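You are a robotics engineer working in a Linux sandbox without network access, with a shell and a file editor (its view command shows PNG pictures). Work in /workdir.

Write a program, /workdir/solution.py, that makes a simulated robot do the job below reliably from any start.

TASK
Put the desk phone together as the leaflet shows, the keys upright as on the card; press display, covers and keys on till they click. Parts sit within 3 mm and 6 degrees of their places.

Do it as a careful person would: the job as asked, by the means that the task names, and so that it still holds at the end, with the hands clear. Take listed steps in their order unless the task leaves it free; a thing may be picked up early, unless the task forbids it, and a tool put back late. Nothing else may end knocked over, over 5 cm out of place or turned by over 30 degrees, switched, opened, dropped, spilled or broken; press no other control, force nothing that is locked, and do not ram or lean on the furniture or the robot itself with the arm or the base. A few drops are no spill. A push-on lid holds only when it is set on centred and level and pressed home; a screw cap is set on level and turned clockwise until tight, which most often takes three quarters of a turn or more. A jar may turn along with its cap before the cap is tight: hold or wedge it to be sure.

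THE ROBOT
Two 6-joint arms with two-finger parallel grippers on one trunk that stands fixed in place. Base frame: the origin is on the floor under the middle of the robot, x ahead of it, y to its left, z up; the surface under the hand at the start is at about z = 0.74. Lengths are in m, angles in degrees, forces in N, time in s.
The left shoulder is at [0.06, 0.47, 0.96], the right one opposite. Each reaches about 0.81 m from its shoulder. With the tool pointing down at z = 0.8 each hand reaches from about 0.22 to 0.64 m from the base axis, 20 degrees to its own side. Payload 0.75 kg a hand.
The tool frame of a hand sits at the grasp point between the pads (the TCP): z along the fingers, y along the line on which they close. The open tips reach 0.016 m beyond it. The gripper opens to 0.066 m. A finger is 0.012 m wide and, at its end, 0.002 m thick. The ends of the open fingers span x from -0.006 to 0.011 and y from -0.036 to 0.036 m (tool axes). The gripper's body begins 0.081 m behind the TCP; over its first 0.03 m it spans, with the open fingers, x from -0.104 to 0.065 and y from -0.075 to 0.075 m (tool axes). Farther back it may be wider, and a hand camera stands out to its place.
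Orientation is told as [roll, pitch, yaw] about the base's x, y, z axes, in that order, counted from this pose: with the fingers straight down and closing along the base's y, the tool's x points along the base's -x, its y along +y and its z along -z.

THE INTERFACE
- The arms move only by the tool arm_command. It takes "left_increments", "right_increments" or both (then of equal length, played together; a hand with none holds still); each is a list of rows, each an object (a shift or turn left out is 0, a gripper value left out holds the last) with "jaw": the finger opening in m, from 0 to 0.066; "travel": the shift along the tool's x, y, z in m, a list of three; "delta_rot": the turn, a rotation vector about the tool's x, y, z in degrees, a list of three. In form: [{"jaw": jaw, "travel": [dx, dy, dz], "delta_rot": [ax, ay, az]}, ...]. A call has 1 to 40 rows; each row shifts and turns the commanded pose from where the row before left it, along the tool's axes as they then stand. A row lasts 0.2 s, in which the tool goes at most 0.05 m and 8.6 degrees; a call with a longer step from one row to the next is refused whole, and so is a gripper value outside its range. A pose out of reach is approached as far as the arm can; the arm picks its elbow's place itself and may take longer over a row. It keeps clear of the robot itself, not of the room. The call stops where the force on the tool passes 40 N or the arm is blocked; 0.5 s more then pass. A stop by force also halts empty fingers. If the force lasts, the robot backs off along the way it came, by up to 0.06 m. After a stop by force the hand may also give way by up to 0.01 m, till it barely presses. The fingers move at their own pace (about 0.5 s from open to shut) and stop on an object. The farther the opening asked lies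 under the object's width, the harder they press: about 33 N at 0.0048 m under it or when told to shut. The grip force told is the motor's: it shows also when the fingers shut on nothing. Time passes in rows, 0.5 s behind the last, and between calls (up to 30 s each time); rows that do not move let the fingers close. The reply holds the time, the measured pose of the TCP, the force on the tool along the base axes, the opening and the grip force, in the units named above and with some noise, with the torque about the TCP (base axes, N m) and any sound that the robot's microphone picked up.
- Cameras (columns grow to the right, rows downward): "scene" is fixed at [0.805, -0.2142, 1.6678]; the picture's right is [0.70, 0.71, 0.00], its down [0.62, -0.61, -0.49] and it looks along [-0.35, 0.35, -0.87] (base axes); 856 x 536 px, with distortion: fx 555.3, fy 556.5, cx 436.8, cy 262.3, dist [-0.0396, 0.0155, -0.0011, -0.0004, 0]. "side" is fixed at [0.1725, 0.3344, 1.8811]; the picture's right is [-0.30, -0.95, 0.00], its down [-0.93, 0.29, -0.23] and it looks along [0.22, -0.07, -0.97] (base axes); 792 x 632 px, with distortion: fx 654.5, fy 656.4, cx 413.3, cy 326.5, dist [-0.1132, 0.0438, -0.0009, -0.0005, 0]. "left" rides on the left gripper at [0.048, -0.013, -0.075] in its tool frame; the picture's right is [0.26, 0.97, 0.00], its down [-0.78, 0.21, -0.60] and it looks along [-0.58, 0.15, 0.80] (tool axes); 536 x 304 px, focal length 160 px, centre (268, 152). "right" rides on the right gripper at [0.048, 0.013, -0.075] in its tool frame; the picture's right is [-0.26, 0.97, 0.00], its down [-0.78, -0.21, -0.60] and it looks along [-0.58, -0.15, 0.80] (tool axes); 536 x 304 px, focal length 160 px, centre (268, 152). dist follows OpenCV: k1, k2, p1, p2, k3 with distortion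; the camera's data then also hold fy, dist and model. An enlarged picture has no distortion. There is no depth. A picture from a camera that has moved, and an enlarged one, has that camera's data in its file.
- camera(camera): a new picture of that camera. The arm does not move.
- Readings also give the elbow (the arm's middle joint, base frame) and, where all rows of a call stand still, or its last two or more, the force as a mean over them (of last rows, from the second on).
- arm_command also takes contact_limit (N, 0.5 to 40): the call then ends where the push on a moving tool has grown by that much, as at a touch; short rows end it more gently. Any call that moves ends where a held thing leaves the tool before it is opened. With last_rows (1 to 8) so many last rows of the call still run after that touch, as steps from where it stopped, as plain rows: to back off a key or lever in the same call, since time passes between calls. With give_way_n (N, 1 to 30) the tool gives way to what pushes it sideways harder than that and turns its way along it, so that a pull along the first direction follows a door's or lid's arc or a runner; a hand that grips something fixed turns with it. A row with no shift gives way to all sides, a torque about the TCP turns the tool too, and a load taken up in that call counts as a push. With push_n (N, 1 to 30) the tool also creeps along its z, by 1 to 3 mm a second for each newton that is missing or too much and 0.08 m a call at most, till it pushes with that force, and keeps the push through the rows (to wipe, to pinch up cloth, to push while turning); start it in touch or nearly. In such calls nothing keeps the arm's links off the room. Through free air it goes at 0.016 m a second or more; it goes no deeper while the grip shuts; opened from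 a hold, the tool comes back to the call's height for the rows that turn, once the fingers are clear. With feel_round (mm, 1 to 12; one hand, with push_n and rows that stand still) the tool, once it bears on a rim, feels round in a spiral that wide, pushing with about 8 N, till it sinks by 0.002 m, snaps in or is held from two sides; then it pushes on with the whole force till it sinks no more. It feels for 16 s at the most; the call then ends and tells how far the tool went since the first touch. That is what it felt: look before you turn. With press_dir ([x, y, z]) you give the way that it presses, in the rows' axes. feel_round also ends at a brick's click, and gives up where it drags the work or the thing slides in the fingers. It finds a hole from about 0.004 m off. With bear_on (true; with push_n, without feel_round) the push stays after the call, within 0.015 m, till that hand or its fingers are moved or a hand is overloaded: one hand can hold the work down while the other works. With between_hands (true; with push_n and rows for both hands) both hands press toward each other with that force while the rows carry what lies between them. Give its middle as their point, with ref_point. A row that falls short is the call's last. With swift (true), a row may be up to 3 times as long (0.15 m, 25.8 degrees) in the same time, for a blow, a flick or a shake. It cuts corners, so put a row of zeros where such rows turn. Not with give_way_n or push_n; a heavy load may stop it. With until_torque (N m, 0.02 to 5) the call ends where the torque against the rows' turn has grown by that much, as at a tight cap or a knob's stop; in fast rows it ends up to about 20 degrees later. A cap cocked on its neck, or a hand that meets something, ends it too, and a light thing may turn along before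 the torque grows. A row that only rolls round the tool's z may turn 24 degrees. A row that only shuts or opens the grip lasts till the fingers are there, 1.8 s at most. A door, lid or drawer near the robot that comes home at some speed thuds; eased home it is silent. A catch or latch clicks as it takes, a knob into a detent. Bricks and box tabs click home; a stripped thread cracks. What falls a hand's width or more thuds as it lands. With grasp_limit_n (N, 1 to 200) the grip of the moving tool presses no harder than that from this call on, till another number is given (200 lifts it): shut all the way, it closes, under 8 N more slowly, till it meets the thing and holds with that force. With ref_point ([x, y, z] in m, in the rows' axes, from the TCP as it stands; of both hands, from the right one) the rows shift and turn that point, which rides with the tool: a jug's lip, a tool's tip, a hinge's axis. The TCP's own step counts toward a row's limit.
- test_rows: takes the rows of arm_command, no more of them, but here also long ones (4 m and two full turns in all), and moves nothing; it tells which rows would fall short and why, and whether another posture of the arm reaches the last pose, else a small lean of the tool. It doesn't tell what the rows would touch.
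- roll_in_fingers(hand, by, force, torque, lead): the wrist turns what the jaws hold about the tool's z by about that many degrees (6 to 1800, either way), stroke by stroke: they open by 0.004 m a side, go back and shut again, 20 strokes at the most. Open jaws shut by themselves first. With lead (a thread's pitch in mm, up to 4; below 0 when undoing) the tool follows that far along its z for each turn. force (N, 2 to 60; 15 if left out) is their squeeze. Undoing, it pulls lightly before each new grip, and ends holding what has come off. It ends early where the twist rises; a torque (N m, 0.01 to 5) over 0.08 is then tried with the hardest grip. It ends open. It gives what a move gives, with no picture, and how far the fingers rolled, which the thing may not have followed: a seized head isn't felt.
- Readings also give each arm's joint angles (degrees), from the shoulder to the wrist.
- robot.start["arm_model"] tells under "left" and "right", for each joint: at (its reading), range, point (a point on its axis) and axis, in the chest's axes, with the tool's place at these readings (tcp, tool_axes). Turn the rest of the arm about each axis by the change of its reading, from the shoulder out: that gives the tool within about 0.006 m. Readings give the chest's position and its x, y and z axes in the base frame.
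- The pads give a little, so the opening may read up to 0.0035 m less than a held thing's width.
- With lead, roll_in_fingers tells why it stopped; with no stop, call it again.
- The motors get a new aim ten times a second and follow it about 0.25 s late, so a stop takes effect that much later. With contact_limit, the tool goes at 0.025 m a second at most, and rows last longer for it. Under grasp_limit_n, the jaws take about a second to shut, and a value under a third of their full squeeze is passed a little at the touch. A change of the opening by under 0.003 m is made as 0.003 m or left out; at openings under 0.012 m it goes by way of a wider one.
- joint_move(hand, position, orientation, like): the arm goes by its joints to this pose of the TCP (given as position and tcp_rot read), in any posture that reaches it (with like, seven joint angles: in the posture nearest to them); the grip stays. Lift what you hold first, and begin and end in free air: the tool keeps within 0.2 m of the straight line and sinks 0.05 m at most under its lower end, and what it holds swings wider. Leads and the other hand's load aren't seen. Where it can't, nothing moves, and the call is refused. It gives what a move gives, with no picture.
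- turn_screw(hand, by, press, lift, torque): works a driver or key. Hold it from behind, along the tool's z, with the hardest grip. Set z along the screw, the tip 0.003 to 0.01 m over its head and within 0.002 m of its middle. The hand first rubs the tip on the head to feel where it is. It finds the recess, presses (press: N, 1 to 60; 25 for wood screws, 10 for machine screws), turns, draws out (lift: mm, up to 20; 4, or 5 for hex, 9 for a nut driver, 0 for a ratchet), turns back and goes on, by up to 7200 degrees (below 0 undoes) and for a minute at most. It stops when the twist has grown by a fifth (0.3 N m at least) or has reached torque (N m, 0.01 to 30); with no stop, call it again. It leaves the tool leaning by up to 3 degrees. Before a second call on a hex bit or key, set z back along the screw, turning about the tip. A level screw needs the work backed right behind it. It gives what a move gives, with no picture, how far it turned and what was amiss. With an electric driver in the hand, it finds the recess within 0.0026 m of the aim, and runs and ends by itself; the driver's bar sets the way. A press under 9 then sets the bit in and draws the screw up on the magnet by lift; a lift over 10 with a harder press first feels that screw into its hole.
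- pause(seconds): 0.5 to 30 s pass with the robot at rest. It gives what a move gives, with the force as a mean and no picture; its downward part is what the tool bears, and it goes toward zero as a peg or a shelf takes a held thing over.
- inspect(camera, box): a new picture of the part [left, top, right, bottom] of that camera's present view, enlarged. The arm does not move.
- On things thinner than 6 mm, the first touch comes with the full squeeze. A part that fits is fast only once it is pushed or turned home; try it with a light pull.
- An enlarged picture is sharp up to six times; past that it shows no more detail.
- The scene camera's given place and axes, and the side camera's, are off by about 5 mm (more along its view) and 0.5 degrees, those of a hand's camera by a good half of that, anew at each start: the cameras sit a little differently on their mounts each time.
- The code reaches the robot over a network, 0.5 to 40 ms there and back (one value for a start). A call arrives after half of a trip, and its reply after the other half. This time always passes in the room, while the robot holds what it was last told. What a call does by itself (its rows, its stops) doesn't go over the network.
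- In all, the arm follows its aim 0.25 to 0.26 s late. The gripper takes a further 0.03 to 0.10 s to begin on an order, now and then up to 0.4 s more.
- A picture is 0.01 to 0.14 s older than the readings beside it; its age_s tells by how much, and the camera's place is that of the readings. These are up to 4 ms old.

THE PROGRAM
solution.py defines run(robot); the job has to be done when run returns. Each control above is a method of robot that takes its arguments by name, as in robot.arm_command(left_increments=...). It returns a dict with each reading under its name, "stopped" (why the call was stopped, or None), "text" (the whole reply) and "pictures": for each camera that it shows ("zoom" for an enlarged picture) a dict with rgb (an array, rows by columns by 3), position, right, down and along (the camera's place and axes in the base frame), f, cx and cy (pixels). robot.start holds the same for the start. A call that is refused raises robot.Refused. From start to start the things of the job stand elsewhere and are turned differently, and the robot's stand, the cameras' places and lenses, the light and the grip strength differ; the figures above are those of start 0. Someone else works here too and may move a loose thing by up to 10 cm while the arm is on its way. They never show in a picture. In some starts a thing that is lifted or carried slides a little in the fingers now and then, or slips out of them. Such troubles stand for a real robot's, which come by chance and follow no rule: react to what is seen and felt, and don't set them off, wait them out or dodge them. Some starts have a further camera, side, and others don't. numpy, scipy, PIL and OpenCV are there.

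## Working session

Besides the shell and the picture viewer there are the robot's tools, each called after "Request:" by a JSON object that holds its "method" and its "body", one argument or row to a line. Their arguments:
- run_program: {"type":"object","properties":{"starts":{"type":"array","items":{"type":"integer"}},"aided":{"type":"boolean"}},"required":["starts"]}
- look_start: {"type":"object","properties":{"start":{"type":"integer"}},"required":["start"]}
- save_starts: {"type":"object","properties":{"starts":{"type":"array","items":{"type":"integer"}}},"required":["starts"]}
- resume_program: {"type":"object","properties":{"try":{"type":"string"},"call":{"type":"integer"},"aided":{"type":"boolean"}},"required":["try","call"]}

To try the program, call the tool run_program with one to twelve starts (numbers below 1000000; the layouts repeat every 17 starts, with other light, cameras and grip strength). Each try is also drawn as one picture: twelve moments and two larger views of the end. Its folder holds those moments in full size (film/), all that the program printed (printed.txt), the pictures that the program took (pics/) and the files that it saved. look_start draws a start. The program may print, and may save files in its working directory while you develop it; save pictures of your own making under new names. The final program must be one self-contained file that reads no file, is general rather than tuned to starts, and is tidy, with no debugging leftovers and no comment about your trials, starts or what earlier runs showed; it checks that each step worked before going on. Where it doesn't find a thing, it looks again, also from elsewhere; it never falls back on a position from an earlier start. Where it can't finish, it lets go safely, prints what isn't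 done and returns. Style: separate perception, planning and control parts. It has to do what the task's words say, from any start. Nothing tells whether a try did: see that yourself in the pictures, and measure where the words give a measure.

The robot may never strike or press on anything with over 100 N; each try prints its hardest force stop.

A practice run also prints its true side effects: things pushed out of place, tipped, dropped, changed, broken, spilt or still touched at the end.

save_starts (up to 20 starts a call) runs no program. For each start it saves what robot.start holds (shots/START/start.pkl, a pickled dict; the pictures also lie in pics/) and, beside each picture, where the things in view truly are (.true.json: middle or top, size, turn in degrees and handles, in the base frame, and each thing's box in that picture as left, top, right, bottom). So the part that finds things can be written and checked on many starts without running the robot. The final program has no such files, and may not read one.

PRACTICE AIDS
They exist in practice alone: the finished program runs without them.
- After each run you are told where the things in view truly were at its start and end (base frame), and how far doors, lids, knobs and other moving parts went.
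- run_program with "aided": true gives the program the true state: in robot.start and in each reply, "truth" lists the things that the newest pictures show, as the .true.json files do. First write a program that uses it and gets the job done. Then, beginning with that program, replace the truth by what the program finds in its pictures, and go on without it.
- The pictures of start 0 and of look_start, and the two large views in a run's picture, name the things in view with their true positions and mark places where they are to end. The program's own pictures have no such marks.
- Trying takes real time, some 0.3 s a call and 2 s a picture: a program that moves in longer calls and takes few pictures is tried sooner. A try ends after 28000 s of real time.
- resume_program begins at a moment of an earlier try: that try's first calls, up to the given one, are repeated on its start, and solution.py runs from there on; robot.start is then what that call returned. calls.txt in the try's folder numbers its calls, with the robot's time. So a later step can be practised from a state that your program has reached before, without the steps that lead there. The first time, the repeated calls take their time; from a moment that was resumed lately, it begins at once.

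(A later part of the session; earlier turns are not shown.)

```bash
cd /workdir && cat src/i_crew.py; sed -n 1,214p src/g_control.py
```

```text
# ======================================================================================
# The job: surveying, handling and fitting, in the leaflet's order
# ======================================================================================

@dataclass
class Load:
    thing: Thing
    grasp: Grasp
    held: np.ndarray  # the thing's pose in the tool's frame

    def present_grasp(self):
        return replace(self.grasp, tool=inverse(self.held))


class Crew:
    """Both arms and what they know. One works at a time, while the other waits aside."""

    PARKS = {"left": pose((255, 650, 1000), FINGERS_DOWN), "right": pose((255, -400, 1000), FINGERS_DOWN)}

    def __init__(self, robot):
        self.link, self.scene = Link(robot), Scene()
        self.arms = {side: Arm(self.link, side) for side in ("left", "right")}
        self.planner = Planner(self.scene, {side: arm.hand for side, arm in self.arms.items()})
        self.working, self.load = None, None

    @property
    def arm(self):
        return self.arms[self.working]

    def start(self):
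        for side in ("right", "left"):
            self.arms[side].jump(self.PARKS[side])

    def use(self, side):
        if self.working not in (None, side):
            self.park()
        self.working = side
        return self.arm

    def park(self):
        if self.working:
            self.travel(self.PARKS[self.working])
        self.working = None

    def travel(self, goal, jaw=Arm.OPEN, rest=0):
        """Takes the working hand to a pose through the air, with its load if it has one."""
        arm, load = self.arm, self.load
        if arm.astray:
            arm.move(raised(arm.tool(), 40), 12)
            arm.jump(raised(arm.tool(), 10))
        opening = arm.gap() if load else max(arm.gap(), jaw)
        path = self.planner.route(arm.side, arm.tool(), goal, opening, load)
        arrived = arm.follow(path, None if load else jaw, rest)
        self.check_grip()
        if not arrived:
            raise Trouble("the arm was stopped on its way")

    def load_pose(self):
        return self.arm.tool() @ self.load.held

    def check_grip(self):
        if self.load and self.arm.gap() < self.load.grasp.width - 4.2:
            thing = self.load.thing
            thing.fall(self.load_pose())
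            self.load = None
            raise Trouble(f"the {thing.name} has slipped out")

    def past_load(self, view):
        return view.behind(self.load.thing.kind.shape, view.tool @ self.load.held) if self.load else view

    def look_at(self, target, distance, points=None, margin=0.0, swerve=0.0, bearing=None):
        """Brings the nearer hand over a place and takes a picture; a loaded hand looks itself."""
        def remoteness(side):
            return norm(self.arms[side].hand.kinematics.shoulder - target) - 120 * (side == self.working)

        sides = [self.working] if self.load else sorted(self.arms, key=remoteness)
        side, tool = (self.planner.viewpoint(target, distance, sides, swerve) if bearing is None else
                      self.planner.side_view(target, distance, bearing, sides))
        if side is None:
            return None
        self.use(side)
        self.travel(tool, rest=1)
        return self.past_load(self.arm.look(points, margin))


class Surveyor:
    """Calibrates the hands and finds the parts."""

    SWEEPS = {"left": (680, 430, 180), "right": (-70, -320)}
    # Places of the camera, and the ways that its side of the hand faces.
    EYES_OVER_BOARD = (((-40, 0, 230), (-1, 0, 0)), ((0, 30, 160), (-0.3, 1, 0)), ((0, -30, 160), (-0.3, -1, 0)))
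    EYES = {"left": (((460, 330, 1020), (-1, 0, 0)), ((300, 280, 960), (-0.5, 0, 1)), ((400, 650, 1020), (-1, 0.5, 0))),
            "right": (((330, -60, 1080), (0, 0, 1)), ((420, 30, 1020), (0, 0, 1)), ((520, -150, 1060), (0, 0, 1)),
                      ((300, -250, 1100), (0.5, 0, 1)), ((330, 60, 950), (-0.5, 0, 1)))}
    ENOUGH = 0.58  # support from which on a fit is believed

    def __init__(self, crew):
        self.crew, self.scene = crew, crew.scene

    def view_from(self, side, eye, target, back, points=None, margin=0.0):
        hand = self.crew.arms[side].hand
        tool = hand.aimed(np.array(eye, float), target, np.array(back, float))
        if hand.room(tool) < 4 * DEG or self.scene.hand_clearance(tool, Arm.OPEN, ()) < -12:
            return None
        self.crew.use(side)
        self.crew.travel(tool, rest=1)
        return self.crew.arm.look(points, margin)

    # ---- calibration ----

    def calibrate(self):
        for arm in self.crew.arms.values():
            fingers = Fingers(arm.gap()).points
            tips = carry(arm.tool(), fingers[fingers[:, 2] > -7])
            any(arm.hand.find_mount([arm.picture(), arm.picture(tips, 6)], arm.gap()) for _ in range(3))
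        for _ in range(3):
            for arm in self.crew.arms.values():
                arm.hand.errors = np.zeros(9)
            board = self.find_board()
            if board is not None and self.calibrate_on(board):
                return
        raise Trouble("the hands could not be calibrated on the board")

    def find_board(self):
        for x, y in ((380, 420), (380, 180), (380, 650), (540, 420), (540, 180), (360, 0)):
            view = self.view_from("left", (min(x - 40, 450), max(y, 130), 1060), (x, y, TABLE), (-1, 0.27, 0))
            for guess in TableMap([view]).candidates(BOARD, KINDS["board"].tint)[:2] if view else ():
                fits = [(locate([view], [(BOARD, start)], view.tool[:3, 3], spread(7, 3.5)), start)
                        for start in (guess @ pose(turn=rot_z(turn * np.pi / 2)) for turn in range(4))]
                fit, start = max(fits, key=lambda pair: pair[0].support)
                note("board", x, y, [round(f.support, 2) for f, _ in fits])  #D
                if fit.support > 0.45:
                    return levelled(fit.motion @ start)
        return None

    def calibrate_on(self, board):
        """Views the board from many sides. The last view tells whether it has lain still."""
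        over = [(board[:3, 3] + offset, back) for offset, back in self.EYES_OVER_BOARD]
        stations = [("left", *eye) for eye in (*over, *self.EYES["left"])]
        stations += [("right", *eye) for eye in self.EYES["right"]] + stations[:1]
        sightings = []
        for number, (side, eye, back) in enumerate(stations):
            hand = self.crew.arms[side].hand
            first = all(sighting.hand is not hand for sighting in sightings)
            view = self.view_from(side, eye, board[:3, 3], back, carry(board, BOARD.corners), 60 if first else 25)
            if view is None:
                continue
            prior = spread(7, 3.5) if first else spread(5, 1.5)
            found = locate([view], [(BOARD, board)], view.tool[:3, 3], prior).motion @ board
            fit = refine([view], [(BOARD, found)], found[:3, 3], spread(10, 3), reaches=(4, 3, 3))
            found = fit.motion @ found
            note("cal", side, round(fit.support, 2), off(found, board), quiet=True)  #D
            if number == len(stations) - 1 and (fit.support < self.ENOUGH or gap_between(found, board)[0] > 3):
                return False
            if fit.support >= self.ENOUGH:
                sightings.append(Sighting.of(hand, view, found, fit.information))
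                board = calibrate(sightings, board)
        note("errors", [(a.hand.errors[:6] / DEG, a.hand.errors[6:]) for a in self.crew.arms.values()], len(sightings))  #D
        return all(sum(s.hand is arm.hand for s in sightings) >= 3 for arm in self.crew.arms.values())

    # ---- finding parts ----

    def find(self, things):
        """Looks for those of the things that are lost: round where they were, then everywhere."""
        for attempt in range(5):
            lost = [thing for thing in things if thing.lost]
            if not lost:
                return
            note("FIND", attempt, [thing.name for thing in lost] if len(lost) < 20 else "all")  #D
            if self.crew.load or (attempt % 2 == 0 and all(thing.frame is not None for thing in lost)):
                table_map = TableMap([view for thing in lost for view in self.around(thing.frame, attempt) if view])
            else:
                table_map = self.sweep(attempt)
            guesses = self.guesses(table_map, lost, attempt)
            if self.scene.map is None:
                self.scene.use_map(table_map)
            for kind, guess in sorted(guesses, key=lambda pair: pair[1][1, 3]):
                if any(thing.lost and thing.kind.name == kind.name for thing in lost):
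                    self.examine(kind, guess, (0, 0.6, -0.6)[attempt % 3])

    def around(self, frame, attempt):
        for turn in (0, 120, 240):
            aside = rot_z((turn + 40 * attempt) * DEG)[:, 0] * (60 + 15 * attempt)
            yield self.crew.look_at(levelled(frame)[:3, 3] + aside, 290)

    def sweep(self, attempt):
        views, aside = [], (0, 0, 60, -60, 100)[attempt]
        for side in sorted(self.SWEEPS, key=lambda side: side != self.crew.working):
            for row, y in enumerate(self.SWEEPS[side]):
                for x in (260, 390, 520, 650)[::-1 if row % 2 else 1]:
                    eye = (np.clip(x - 40, 260, 418 + 0.1 * x), aside + (y if x < 500 or y != -70 else -170), 1040)
                    back = (-1, 0.27 if side == "left" else -0.27, 0)
                    views.append(self.view_from(side, eye, (x, y + aside, TABLE), back))
        return TableMap([view for view in views if view])

    def guesses(self, table_map, lost, spare):
        """Where on a map the lost things may lie, the largest first; with some spare guesses."""
        for body in self.scene.bodies(self.crew.load and self.crew.load.thing):
            table_map.claim(*body)
        guesses = []
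        for kind in KINDS.values():
            count = sum(thing.kind.name == kind.name for thing in lost)
            for rank, guess in enumerate(table_map.candidates(kind.shape, kind.tint)[:count + spare] if count else ()):
                guesses.append((kind, guess))
                if rank < count:
                    table_map.claim(kind.shape, guess)
        return guesses

    def examine(self, kind, guess, swerve):
        """Takes a close look at a guess, and enters the thing in the scene if it is there."""
        shape, size = kind.shape, kind.size
        view = self.crew.look_at(carry(guess, shape.middle), 150 + 0.8 * size, carry(guess, shape.corners), 14, swerve)
        if view is None:
            return
        parts = self.scene.phone_parts() if kind.name == "tub" else [(shape, np.eye(4))]
        oblong = (0, 180) if kind.turns == 1 else (0,)
        turns = (0, 45, 90, 135) if size < 20 else (0, 90, 180, 270) if size > 130 else oblong
        prior, fits = spread((5, 5, 1.5), (0.4, 0.4, 15 if size < 20 else 3)), []
        for start in (guess @ pose(turn=rot_z(turn * DEG)) for turn in turns):
            bodies = [(part, start @ place) for part, place in parts]
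            fits.append((locate([view], bodies, carry(start, shape.middle), prior), start))
        fit, start = max(fits, key=lambda pair: pair[0].support)
        name, frame = kind.name, fit.motion @ start
        shown("examine " + kind.name, view, [(shape, frame)], [round(f.support, 2) for f, _ in fits], frame, kind)  #D
        if fit.support >= self.ENOUGH and kind.name == "key":
            name, frame = read_key(view, frame)
        if fit.support >= self.ENOUGH and name and (name == "tub" or not self.scene.things[name].fitted):
            self.scene.enter(self.scene.things[name], levelled(frame))

    # ---- finding a part that has fallen ----

    def recover(self, thing):
        """Looks for a part that may lie any way up, on the table or on other things."""
        for place, radius in self.likely_places(thing):
            self.rummage(thing, np.r_[place[:2], TABLE + 15], radius)
            if not thing.lost:
                return

    def likely_places(self, thing):
        """Circles to search: where it fell, patches nearby, all over the phone, patches anywhere."""
        def patches(table_map):
            return [(guess[:3, 3], 25) for _, guess in self.guesses(table_map, [thing], 2)]

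        yield carry(thing.frame, thing.kind.shape.middle), 45
        yield from patches(TableMap([view for view in self.around(thing.frame, 0) if view]))
        quarters = carry(self.scene.tub.frame, TUB.corners[::2] * 0.55)
        yield from ((place, 75) for place in sorted(quarters, key=lambda place: norm(place - thing.frame[:3, 3])))
        yield from patches(self.sweep(0))

    def from_all_sides(self, thing, place, radius):
        """Views of a circle in which all that is known, but for one thing, is left out."""
        points = place + radius * QUARTER_TURNS[:, 0] * (1, 1, min(20 / radius, 1))
        views = [self.crew.look_at(place, 150 + 0.7 * radius, points, 3, bearing=(45 + 90 * i) * DEG) for i in range(4)]
        return [explain_away(view, self.scene.bodies(thing), place) for view in views if view]

    def possible_lies(self, thing, place, radius, count=200000):
        """Very many poses of its middle in which a fallen part could lie within a circle."""
        shape, random = thing.kind.shape, np.random.default_rng(0)

        def turned(ways, yaw, tilt):
            yaws, tilts = (random.normal(0, sigma, (count, 3)) * DEG for sigma in ((0, 0, yaw), (tilt, tilt, 0)))
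            return (Rotation.from_rotvec(yaws) * Rotation.from_rotvec(tilts)).as_matrix() @ random.choice(ways, count)

        faces, steep = thing.kind.faces, min(30, 1200 / thing.kind.size)
        turns = np.vstack([turned([thing.frame[:3, :3]], 10, 8), turned(faces, 360, 0), turned(faces, 360, steep)])
        middles = random.uniform((*place[:2] - radius, TABLE), (*place[:2] + radius, TABLE + 62), (len(turns), 3))
        depth = np.abs(turns[:, 2]) @ (shape.high - shape.middle)
        room = self.scene.clearance(middles, self.scene.bodies(thing), 60)
        possible = ((middles[:, 2] - depth > TABLE - 4) & (room > -max(shape.distance(shape.middle), 0) - 1.5)
                    & (room < depth + 0.2 * thing.kind.size))
        return poses(middles[possible], turns[possible])

    def rummage(self, thing, place, radius):
        """Searches a circle for a fallen part, and takes a closer look at the likeliest find."""
        kind, others = thing.kind, self.scene.bodies(thing)
        shape, lies = KINDS[kind.name].shape, self.possible_lies(thing, place, radius)
        views = self.from_all_sides(thing, place, radius + kind.size) if len(lies) else []
        if len(views) < 2:
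            return
        frames = [*sift(views, shape, lies) @ pose(-shape.middle), self.scene.seats(thing)[0]]
        best = max((Verdict(views, shape, frame, others, 2) for frame in frames), key=lambda verdict: verdict.evidence)
        rummaged("wide", thing, views, best, others, place, radius, len(lies))  #D
        promising = best.support > self.ENOUGH - 0.12
        views = self.from_all_sides(thing, carry(best.frame, shape.middle), kind.size + 10) if promising else []
        if len(views) < 2:
            return
        frame, half = Verdict(views, shape, best.frame, others, 3, locate).frame, shape.high - shape.middle
        alike = [frame @ shape.turned(turn) for turn in QUARTER_TURNS if (np.abs(turn) @ half < 1.3 * half).all()]
        verdicts = [Verdict(views, shape, way, others, 2) for way in alike if kind.tumbles or not turns_to_go(way)]
        name, best = self.read_fallen_key(views, verdicts) if kind.name == "key" else (None, None)
        best = best or max(verdicts, key=lambda verdict: verdict.evidence)
        rummaged("close " + str(name), thing, views, best, others, place, radius, sorted(round(v.support, 2) for v in verdicts)[::-1][:9])  #D
        found = self.scene.things.get(name, thing)
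        if best.support >= self.ENOUGH and best.evidence > 35 and not found.fitted:
            self.scene.enter(found, shape.settled(best.frame))

    @staticmethod
    def read_fallen_key(views, verdicts):
        """A key's name and the way that it lies. If no print shows, that is where it was least seen."""
        def facing(view, frame):
            return unit(view.eye - frame[:3, 3]) @ frame[:3, 2]

        def print_unseen(verdict):
            return verdict.support - 0.12 * max(facing(view, verdict.frame) for view in views)

        for verdict in sorted(verdicts, key=lambda verdict: -verdict.support):
            for view, frame in zip(views, verdict.frames):
                name, upright = read_key(view, frame) if facing(view, frame) > 0.35 else (None, None)
                if name and gap_between(upright, frame)[1] < 90 * DEG:
                    return name, verdict
        return None, max(verdicts, key=print_unseen)


# ======================================================================================
# Control
# ======================================================================================

class Trouble(Exception):
    """A step did not work out; the table has to be looked over before another try."""


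class Link:
    """The robot's calls, the newest readings that they gave, and the sounds heard so far."""

    def __init__(self, robot):
        self.robot, self.readings = robot, robot.start
        self.clicks = self.pops = 0  # a part pops when it comes loose again

    def call(self, name, **arguments):
        try:
            reply = getattr(self.robot, name)(**arguments)
        except self.robot.Refused as refusal:
            raise Trouble(f"{name} was refused: {refusal}") from refusal
        if "left_position" in reply:
            self.readings = reply
        heard = str(reply.get("heard"))
        self.clicks += heard.count("snap") + heard.count("click")
        self.pops += heard.count("pop")
        return reply


class Arm:
    """Moves one arm in true coordinates, making up for its joints' friction."""

    OPEN = 66.0
    STILL = {"travel": [0, 0, 0]}
    LEAST_MOVE = np.array([0.03, 0.05, 0.1, 0.08, 0.08, 0.15]) * DEG
    LEARNING = np.array([0.2, 0.6, 0.3, 0.25, 0.3, 0.2])  # share of a miss that is put down to the lag
    STIFFNESS = np.array([300, 330, 200, 100, 100, 50]) * 1000.0  # N mm per radian

    def __init__(self, link, side):
        self.link, self.side, self.hand = link, side, Hand(side)
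        self.lens = link.robot.start["pictures"][side]
        self.reading_bias = self.told_tool()[:3, 3] - self.hand.told_tool(self.lens)[:3, 3]
        self.aim = self.joints()  # what the motors were last told
        self.astray = True  # after a stop, the aim is known only roughly
        self.learnt_lag = np.zeros((2, 6))

    def reading(self, name):
        return self.link.readings[f"{self.side}_{name}"]

    def told_tool(self):
        turn = Rotation.from_euler("xyz", self.reading("tcp_rot"), degrees=True).as_matrix()
        return pose(1000 * np.array(self.reading("position")), turn @ FINGERS_DOWN)

    def joints(self):
        return self.hand.kinematics.joints(shifted(self.told_tool(), -self.reading_bias))

    def tool(self):
        return self.hand.tool(self.joints())

    def gap(self):
        return 1000 * self.reading("finger_gap")

    def force(self):
        return np.array(self.link.readings.get(f"{self.side}_mean force", self.reading("contact_force")))

    # ---- pictures ----

    def picture(self, points=None, margin=0.0):
        """The whole view, or the part of it that holds the points and a margin round them."""
        if points is None:
            return self.link.call("camera", camera=self.side)["pictures"][self.side]
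        whole = self.blank_view()
        pixels = whole.pixels(points)
        border = margin * whole.f / norm(points - whole.eye).min()
        low, high = np.maximum(pixels.min(0) - border, 0), np.minimum(pixels.max(0) + border, whole.size)
        half = whole.size / 2 * np.clip(((high - low) / whole.size).max(), 1 / 6, 1)
        middle = np.clip((low + high) / 2, half, whole.size - half)
        frame = np.r_[middle - half, middle + half].round().astype(int)
        return self.link.call("inspect", camera=self.side, box=frame.tolist())["pictures"]["zoom"]

    def blank_view(self):
        """What the camera covers as the hand now stands, without taking a picture."""
        view = View(self.lens, self.tool() @ self.hand.mount)
        view.tool = self.tool()
        Fingers(self.gap()).cover(view, view.tool)
        return view

    def look(self, points=None, margin=0.0):
        picture = self.picture(points, margin)
        offset = self.told_tool()[:3, 3] - self.hand.told_tool(picture)[:3, 3]
        self.reading_bias = self.reading_bias + 0.1 * np.clip(offset - self.reading_bias, -0.5, 0.5)
        return self.hand.view(picture, self.gap())

    # ---- motion ----

    def lag(self, q):
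        """How far each joint trails its aim while its angle falls (row 0) or rises (row 1)."""
        load = (self.hand.kinematics.UPPER * np.sin(q[1]) + self.hand.kinematics.FORE * np.sin(q[1] + q[2]) - 450) / 100
        usual = np.array([[-0.13, -2.35 - 0.5 * load, -0.9 - 0.1 * load, -0.13, -0.25, -0.18],
                          [0.17, -0.18 - 0.16 * load, 0.03 - 0.05 * load, 0.17, 0.22, 0.2]])
        return usual * DEG + self.learnt_lag

    def play(self, aims, jaw=None, rest=0):
        """Sends joint aims as rows. Returns False if a stop cut them short."""
        rows, kinematics = [], self.hand.kinematics
        for aim in aims:
            aim = np.minimum(aim, kinematics.HIGHEST - 0.1 * DEG)
            before, after = kinematics.tool(self.aim), kinematics.tool(aim)
            distance, angle = gap_between(before, after)
            count = int(max(distance / 49, angle / (8.5 * DEG))) + 1
            shift, turn = (after - before)[:3, 3] / count, rot_vector(inverse(before) @ after) / count
            for i in range(count):
                axes = before[:3, :3] @ rot(i * turn)
                rows.append({"travel": (shift @ axes / 1000).tolist(), "delta_rot": (turn / DEG).tolist()})
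            self.aim = aim
        rows += [self.STILL] * max(rest, 0 if rows else 1)
        if jaw is not None:
            rows[0] = {**rows[0], "jaw": float(np.clip(jaw, 0, self.OPEN)) / 1000}
        for first in range(0, len(rows), 40):
            reply = self.link.call("arm_command", **{f"{self.side}_increments": rows[first:first + 40]})
            if reply["stopped"] or "out of reach" in reply["text"]:
                self.aim, self.astray = self.joints(), True
                return False
        return True

    def jump(self, tool):
        """A move through free air that also sets the motors' aim to a known value."""
        aim = self.hand.joints(tool)
        told = self.hand.kinematics.tool(aim)
        angles = Rotation.from_matrix(told[:3, :3] @ FINGERS_DOWN).as_euler("xyz", degrees=True)
        place = told[:3, 3] / 1000
        self.link.call("joint_move", hand=self.side, position=place.tolist(), orientation=angles.tolist())
        self.aim, self.astray = aim, False

    def follow(self, path, jaw=None, rest=0, extra=np.zeros(6)):
        """Leads the joints along a path; one that has next to no way to go is left alone."""
        stands, aim, aims = self.joints(), self.aim, []
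        rising, run = np.zeros(6, int), np.zeros(6)
        for q in path:
            moves = np.abs(q - stands) > self.LEAST_MOVE
            now = np.where(moves, q > stands, rising)
            run = np.where(now == rising, run, 0) + moves * np.abs(q - stands)
            rising, stands = now, np.where(moves, q, stands)
            aim = np.where(moves, q + self.lag(q)[rising, np.arange(6)] + extra, aim)
            aims.append(aim)
        if not self.play(aims, jaw, rest):
            return False
        miss = np.clip(stands - self.joints(), -0.9 * DEG, 0.9 * DEG) * (run > 0.6 * DEG) * (self.force()[2] < 4)
        self.learnt_lag[rising, np.arange(6)] += self.LEARNING * miss
        self.learnt_lag = np.clip(self.learnt_lag, -1.5 * DEG, 1.5 * DEG)
        return True

    def move(self, target, stride=35, jaw=None, rest=0):
        return self.follow(self.hand.line(self.tool(), target, stride), jaw, rest)

    def fine_step(self, target, point, lever):
        """The joint step to a near pose that leaves the elbow alone, and what each joint does.

        A turn counts as much as the shift that it makes at the end of the lever.
        """
        tool, weight = self.tool(), np.repeat((1.0, lever), 3)
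        slopes = self.hand.slopes(self.joints(), point) * weight[:, None] * (1, 1, 0, 1, 1, 1)
        wanted = weight * step_from(target @ inverse(tool), carry(tool, point))
        return np.linalg.lstsq(slopes, wanted, rcond=1e-6)[0], slopes

    def line_up(self, target, point, lever, tolerance, tries):
        """Sets waist and wrist so that the shoulder alone will lower the tool to the target.

        Shoulder and elbow jump when they reverse, so they take no part.
        """
        extra = np.zeros(6)
        for _ in range(tries):
            before = self.joints()
            step, slopes = self.fine_step(target, point, lever)
            step[1] = 0
            if norm(slopes @ step) < tolerance or not self.follow([before + step], extra=extra):
                return
            done = self.joints() - before
            extra = np.where(np.abs(done) < 0.4 * np.abs(step), extra + np.clip(step - done, -0.2 * DEG, 0.2 * DEG), 0)

    def lower(self, target, point):
        """Lowers the point to the target's height by the shoulder alone. Returns what is left."""
        def above():
            return (carry(self.tool(), point) - carry(target, point))[2]

        if above() > 0.4:
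            q = self.joints()
            step = np.eye(6)[1] * above() / -self.hand.slopes(q, point)[2, 1]
            self.follow([q + share * step for share in eased(above() / 4)])
        return above()

    def push(self, newtons, point):
        """Bears down harder with a point that already rests on something, easing any pull to the side."""
        sideways = self.force() * (1, 1, 0)
        change = newtons * UP - 0.6 * sideways * max(1 - 3 / (norm(sideways) + 0.1), 0)
        step = -change @ self.hand.slopes(self.joints(), point)[:3] / self.STIFFNESS
        return self.play([self.aim + step / 2, self.aim + step], rest=1)

    def feel_round(self, radius):
        """Lets the robot feel for the hole under the load. Its aim is then where it stands."""
        down = self.told_tool()[:3, :3].T @ -UP
        self.link.call("arm_command", **{f"{self.side}_increments": [self.STILL] * 2},
                       push_n=8, feel_round=radius, press_dir=down.tolist())
        self.aim, self.astray = self.joints(), True

    def relax(self):
        """Takes any push off, so that the joints' friction alone holds the arm."""
        q = self.joints()
        self.play([(self.aim + q + self.lag(q).mean(0)) / 2, q + self.lag(q).mean(0)])

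    def grip(self, jaw):
        self.play([], jaw)
        return self.gap()
```

```bash
cd /workdir && cat dev/ed.py && grep -n "^def unit\|^def norm\|^def shifted\|^def eased" -A4 src/a_geometry.py && grep -n "press_at\|Kind(" src/c_parts.py | head -30 && sed -n 1,60p dev/lib.py && grep -n "def restore" -A22 dev/*.py | head -40 && ls runs/053_start*/ck | head -30; cat dev/plans.py | head -40
```

```text
def sub(f,a,b):
    f='/workdir/src/'+{'a':'a_geometry','b':'b_shapes','c':'c_parts','d':'d_fit','e':'e_hand','f':'f_detect','g':'g_control','h':'h_plan','i':'i_crew','j':'j_work','k':'k_run'}[f]+'.py'
    s=open(f).read(); assert s.count(a)==1,(f,s.count(a),a); open(f,'w').write(s.replace(a,b))
76:def shifted(frame, offset):
77-    result = frame.copy()
78-    result[..., :3, 3] += offset
79-    return result
80-
--
105:def norm(vector):
106-    return np.linalg.norm(vector, axis=-1)
107-
108-
109:def unit(vector):
110-    return vector / np.maximum(norm(vector), 1e-9)[..., None]
111-
112-
113-def gap_between(a, b):
--
118:def eased(rows):
119-    """Shares of a way for that many rows at full pace, with a gentle start and end."""
120-    count = int(np.ceil(rows)) + 1
121-    pace = np.minimum(np.minimum(np.arange(count) + 0.6, (count - np.arange(count)) * 0.6 - 0.2), 1)
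122-    return np.cumsum(pace) / pace.sum()
71:    press_at: tuple = (0, 0)  # where on its top a fingertip presses it home
100:    Kind("tub", TUB, grips=(
103:    Kind("board", BOARD, (-0.52, -0.2, 0.32), seat=(29, 0, 9), entry=15, sunk=5.5, feels=0, grips=(
105:    Kind("keypad cover", KEYPAD_COVER, (0.34, -0.32, -0.03), seat=(29, 0, 19), entry=8, rest=2, grips=(
107:        Grip((0, 25.3, 10), 0, 20.6, 3.5, 1)), berth=3, feels=8, press_at=(0, 23)),
108:    Kind("cradle cover", CRADLE_COVER, (-0.17, -0.28, -0.04), seat=(-76, 0, 19), entry=17, rest=2, feels=10, grips=(
111:    Kind("handset", HANDSET, (-0.69, -0.35, -0.03), seat=(-76, 0, 29), entry=8, sunk=3.5, grips=(
113:    Kind("display", DISPLAY, (0.15, -0.38, 0.09), turns=2, seat=(29, 55, 11.3), entry=6.5, rest=2, grips=(
115:    Kind("speaker", SPEAKER, (-0.49, -0.34, -0.03), turns=12, seat=(-76, -28, 6), entry=4, sunk=2, grips=(
117:    Kind("plunger", PLUNGER, (-0.47, -1.18, -0.43), turns=2, seat=(-76, 20, 6), entry=6.3, sunk=3, grips=(
120:    Kind("key", KEY, (0.29, -0.44, 0), entry=7.4, rest=2, grips=(
import os; os.environ["OMP_NUM_THREADS"]="1"; os.environ["OPENBLAS_NUM_THREADS"]="1"
import sys,pickle,glob,time
for _f in sorted(glob.glob('/workdir/src/*.py')): exec(compile(open(_f).read(),_f,'exec'))
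exec(compile(open('/workdir/dev/debug.py').read(),'/workdir/dev/debug.py','exec'))
dev/debug.py:74:def restore(robot,path):
dev/debug.py-75-    d=pickle.load(open(path,'rb')); r=Rec(robot) if robot else None
dev/debug.py-76-    if r: r.truth=d['truth']; r.n=d['n']
dev/debug.py-77-    else: r=type('R',(),{})()
dev/debug.py-78-    r.start={**d['readings'],'pictures':{s:a['lens'] for s,a in d['arms'].items()}}; job=Job(r); crew=job.crew
dev/debug.py-79-    for s,a in d['arms'].items():
dev/debug.py-80-        arm=crew.arms[s]; arm.hand.mount,arm.hand.errors=a.pop('hand'); arm.__dict__.update(a)
dev/debug.py-81-    crew.working=d['working']; sc=crew.scene; sc.far_edge=d['far']
dev/debug.py-82-    sc.map=TableMap.__new__(TableMap); sc.map.__dict__.update(pickle.load(open(os.path.dirname(path)+'/map.pk','rb')))
dev/debug.py-83-    for n,f,lost,fit in d['things']: t=sc.things[n]; t.frame,t.lost,t.fitted,t.fell=f,lost,fit,n in d.get("fell",())
dev/debug.py-84-    crew.link.clicks,crew.link.pops=d.get('sounds',(sum(t.kind.clicks for t in sc.phone()),0))
dev/debug.py-85-    return job
dev/debug.py-86-
dev/debug.py-87-def summary(job):
dev/debug.py-88-    r=Rec.now; L=open('log.txt').read()
dev/debug.py-89-    print('calls',r.n,'t=%.0f'%r.t,'feel',L.count('  feel'),'fingertips',L.count('  fingertips'),'relays',L.count('set down'),'cpu %.0f'%time.process_time(),'snaps',job.crew.link.clicks,'pops',job.crew.link.pops,'BUG'*('BUG' in L))
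dev/debug.py-90-def wrap(angle): return (angle + np.pi) % (2 * np.pi) - np.pi
dev/debug.py-91-def tru_of(name):
dev/debug.py-92-    return Rec.now.truth.get(NM[name]) if Rec.now else None
dev/debug.py-93-def rummaged(what,thing,views,best,others,place,radius,*more):
dev/debug.py-94-    if not Rec.now: return
dev/debug.py-95-    shape=KINDS[thing.kind.name].shape; t=tru_of(thing.name); n=Rec.now.n
dev/debug.py-96-    txt='none' if best is None else '%.2f ev %.0f at %s up %s'%(best.support,best.evidence,carry(best.frame,shape.middle),np.round(best.frame[2,:3]*10))
--
dev/debug.py:129:def restore_at(robot,run,ck,n):
dev/debug.py-130-    """State of a checkpoint, with the arms' aims carried on to call n."""
dev/debug.py-131-    job=restore(robot,f'/workdir/runs/{run}/ck/{ck}.ck'); crew=job.crew; r=Rec.now
dev/debug.py-132-    f=open(f'/workdir/runs/{run}/calls.pkl','rb')
dev/debug.py-133-    while True:
dev/debug.py-134-        i,name,k,out=pickle.load(f)
dev/debug.py-135-        if i>n: break
dev/debug.py-136-        if i<=r.n: continue
dev/debug.py-137-        for s,arm in crew.arms.items():
dev/debug.py-138-            kin=arm.hand.kinematics
dev/debug.py-139-            if s+'_increments' in k:
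dev/debug.py-140-                T=kin.tool(arm.aim)
dev/debug.py-141-                for row in k[s+'_increments']: T=T@pose(np.array(row['travel'])*1000,rot(np.array(row.get('delta_rot',(0,0,0)))*DEG))
dev/debug.py-142-                arm.aim=kin.joints(T); crew.working=s
dev/debug.py-143-        if 'left_position' in out: crew.link.readings=out
dev/debug.py-144-        if 'feel_round' in k or out.get('stopped'): crew.arm.aim,crew.arm.astray=crew.arm.joints(),True
runs/053_start114/ck:
board.ck
cradle_cover.ck
display.ck
keypad_cover.ck
map.pk
plunger.ck
speaker.ck
survey.ck
trouble0.ck
trouble1.ck

runs/053_start121/ck:
board.ck
cradle_cover.ck
display.ck
keypad_cover.ck
map.pk
plunger.ck
speaker.ck
survey.ck

runs/053_start123/ck:
board.ck
cradle_cover.ck
display.ck
keypad_cover.ck
map.pk
plunger.ck
speaker.ck
from lib import *
import json
ims=[]
for s in range(17):
    tr={}
    for f in glob.glob(f'shots/{s}/pics/*.true.json'):
        d=json.load(open(f)); 
        if s==0 and not tr: print(type(d), (d if isinstance(d,list) else list(d.items()))[:2])
        for t in (d if isinstance(d,list) else d.get('things',d.get('truth',[]))): tr[t['name']]=t
    im=np.full((300,560,3),255,np.uint8)
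    px=lambda p:(int((820-p[1])*.45),int((800-p[0])*.45))
    for sy in(470,-470): cv2.circle(im,px((60,sy)),int(600*.45),(200,200,255),1)
    for n,t in tr.items():
        sh=SH.get(n,KEY); T=truthT(t)
        if 'size' in t and n not in SH and 'keycap' not in n: print(n,t); continue
        c=carry(T,[[sh.low[0],sh.low[1],0],[sh.high[0],sh.low[1],0],[sh.high[0],sh.high[1],0],[sh.low[0],sh.high[1],0]])
        col={'phone tub':(0,0,0),'circuit board':(0,160,0),'keypad cover':(200,100,0),'cradle cover':(160,0,160),'spare handset':(0,0,255)}.get(n,(90,90,90))
        cv2.polylines(im,[np.array([px(p) for p in c])],True,col,1)
        if n in('phone tub','circuit board','keypad cover'): cv2.arrowedLine(im,px(T[:3,3]),px(carry(T,(52,0,0))),col,1)
    cv2.putText(im,str(s),(5,20),0,.7,(0,0,0),2); cv2.rectangle(im,(0,0),(559,299),(0,0,0)); ims.append(im)
ims.append(ims[0]*0)
cv2.imwrite('view/t.png',np.vstack([np.hstack(ims[i:i+3]) for i in range(0,18,3)]))
```

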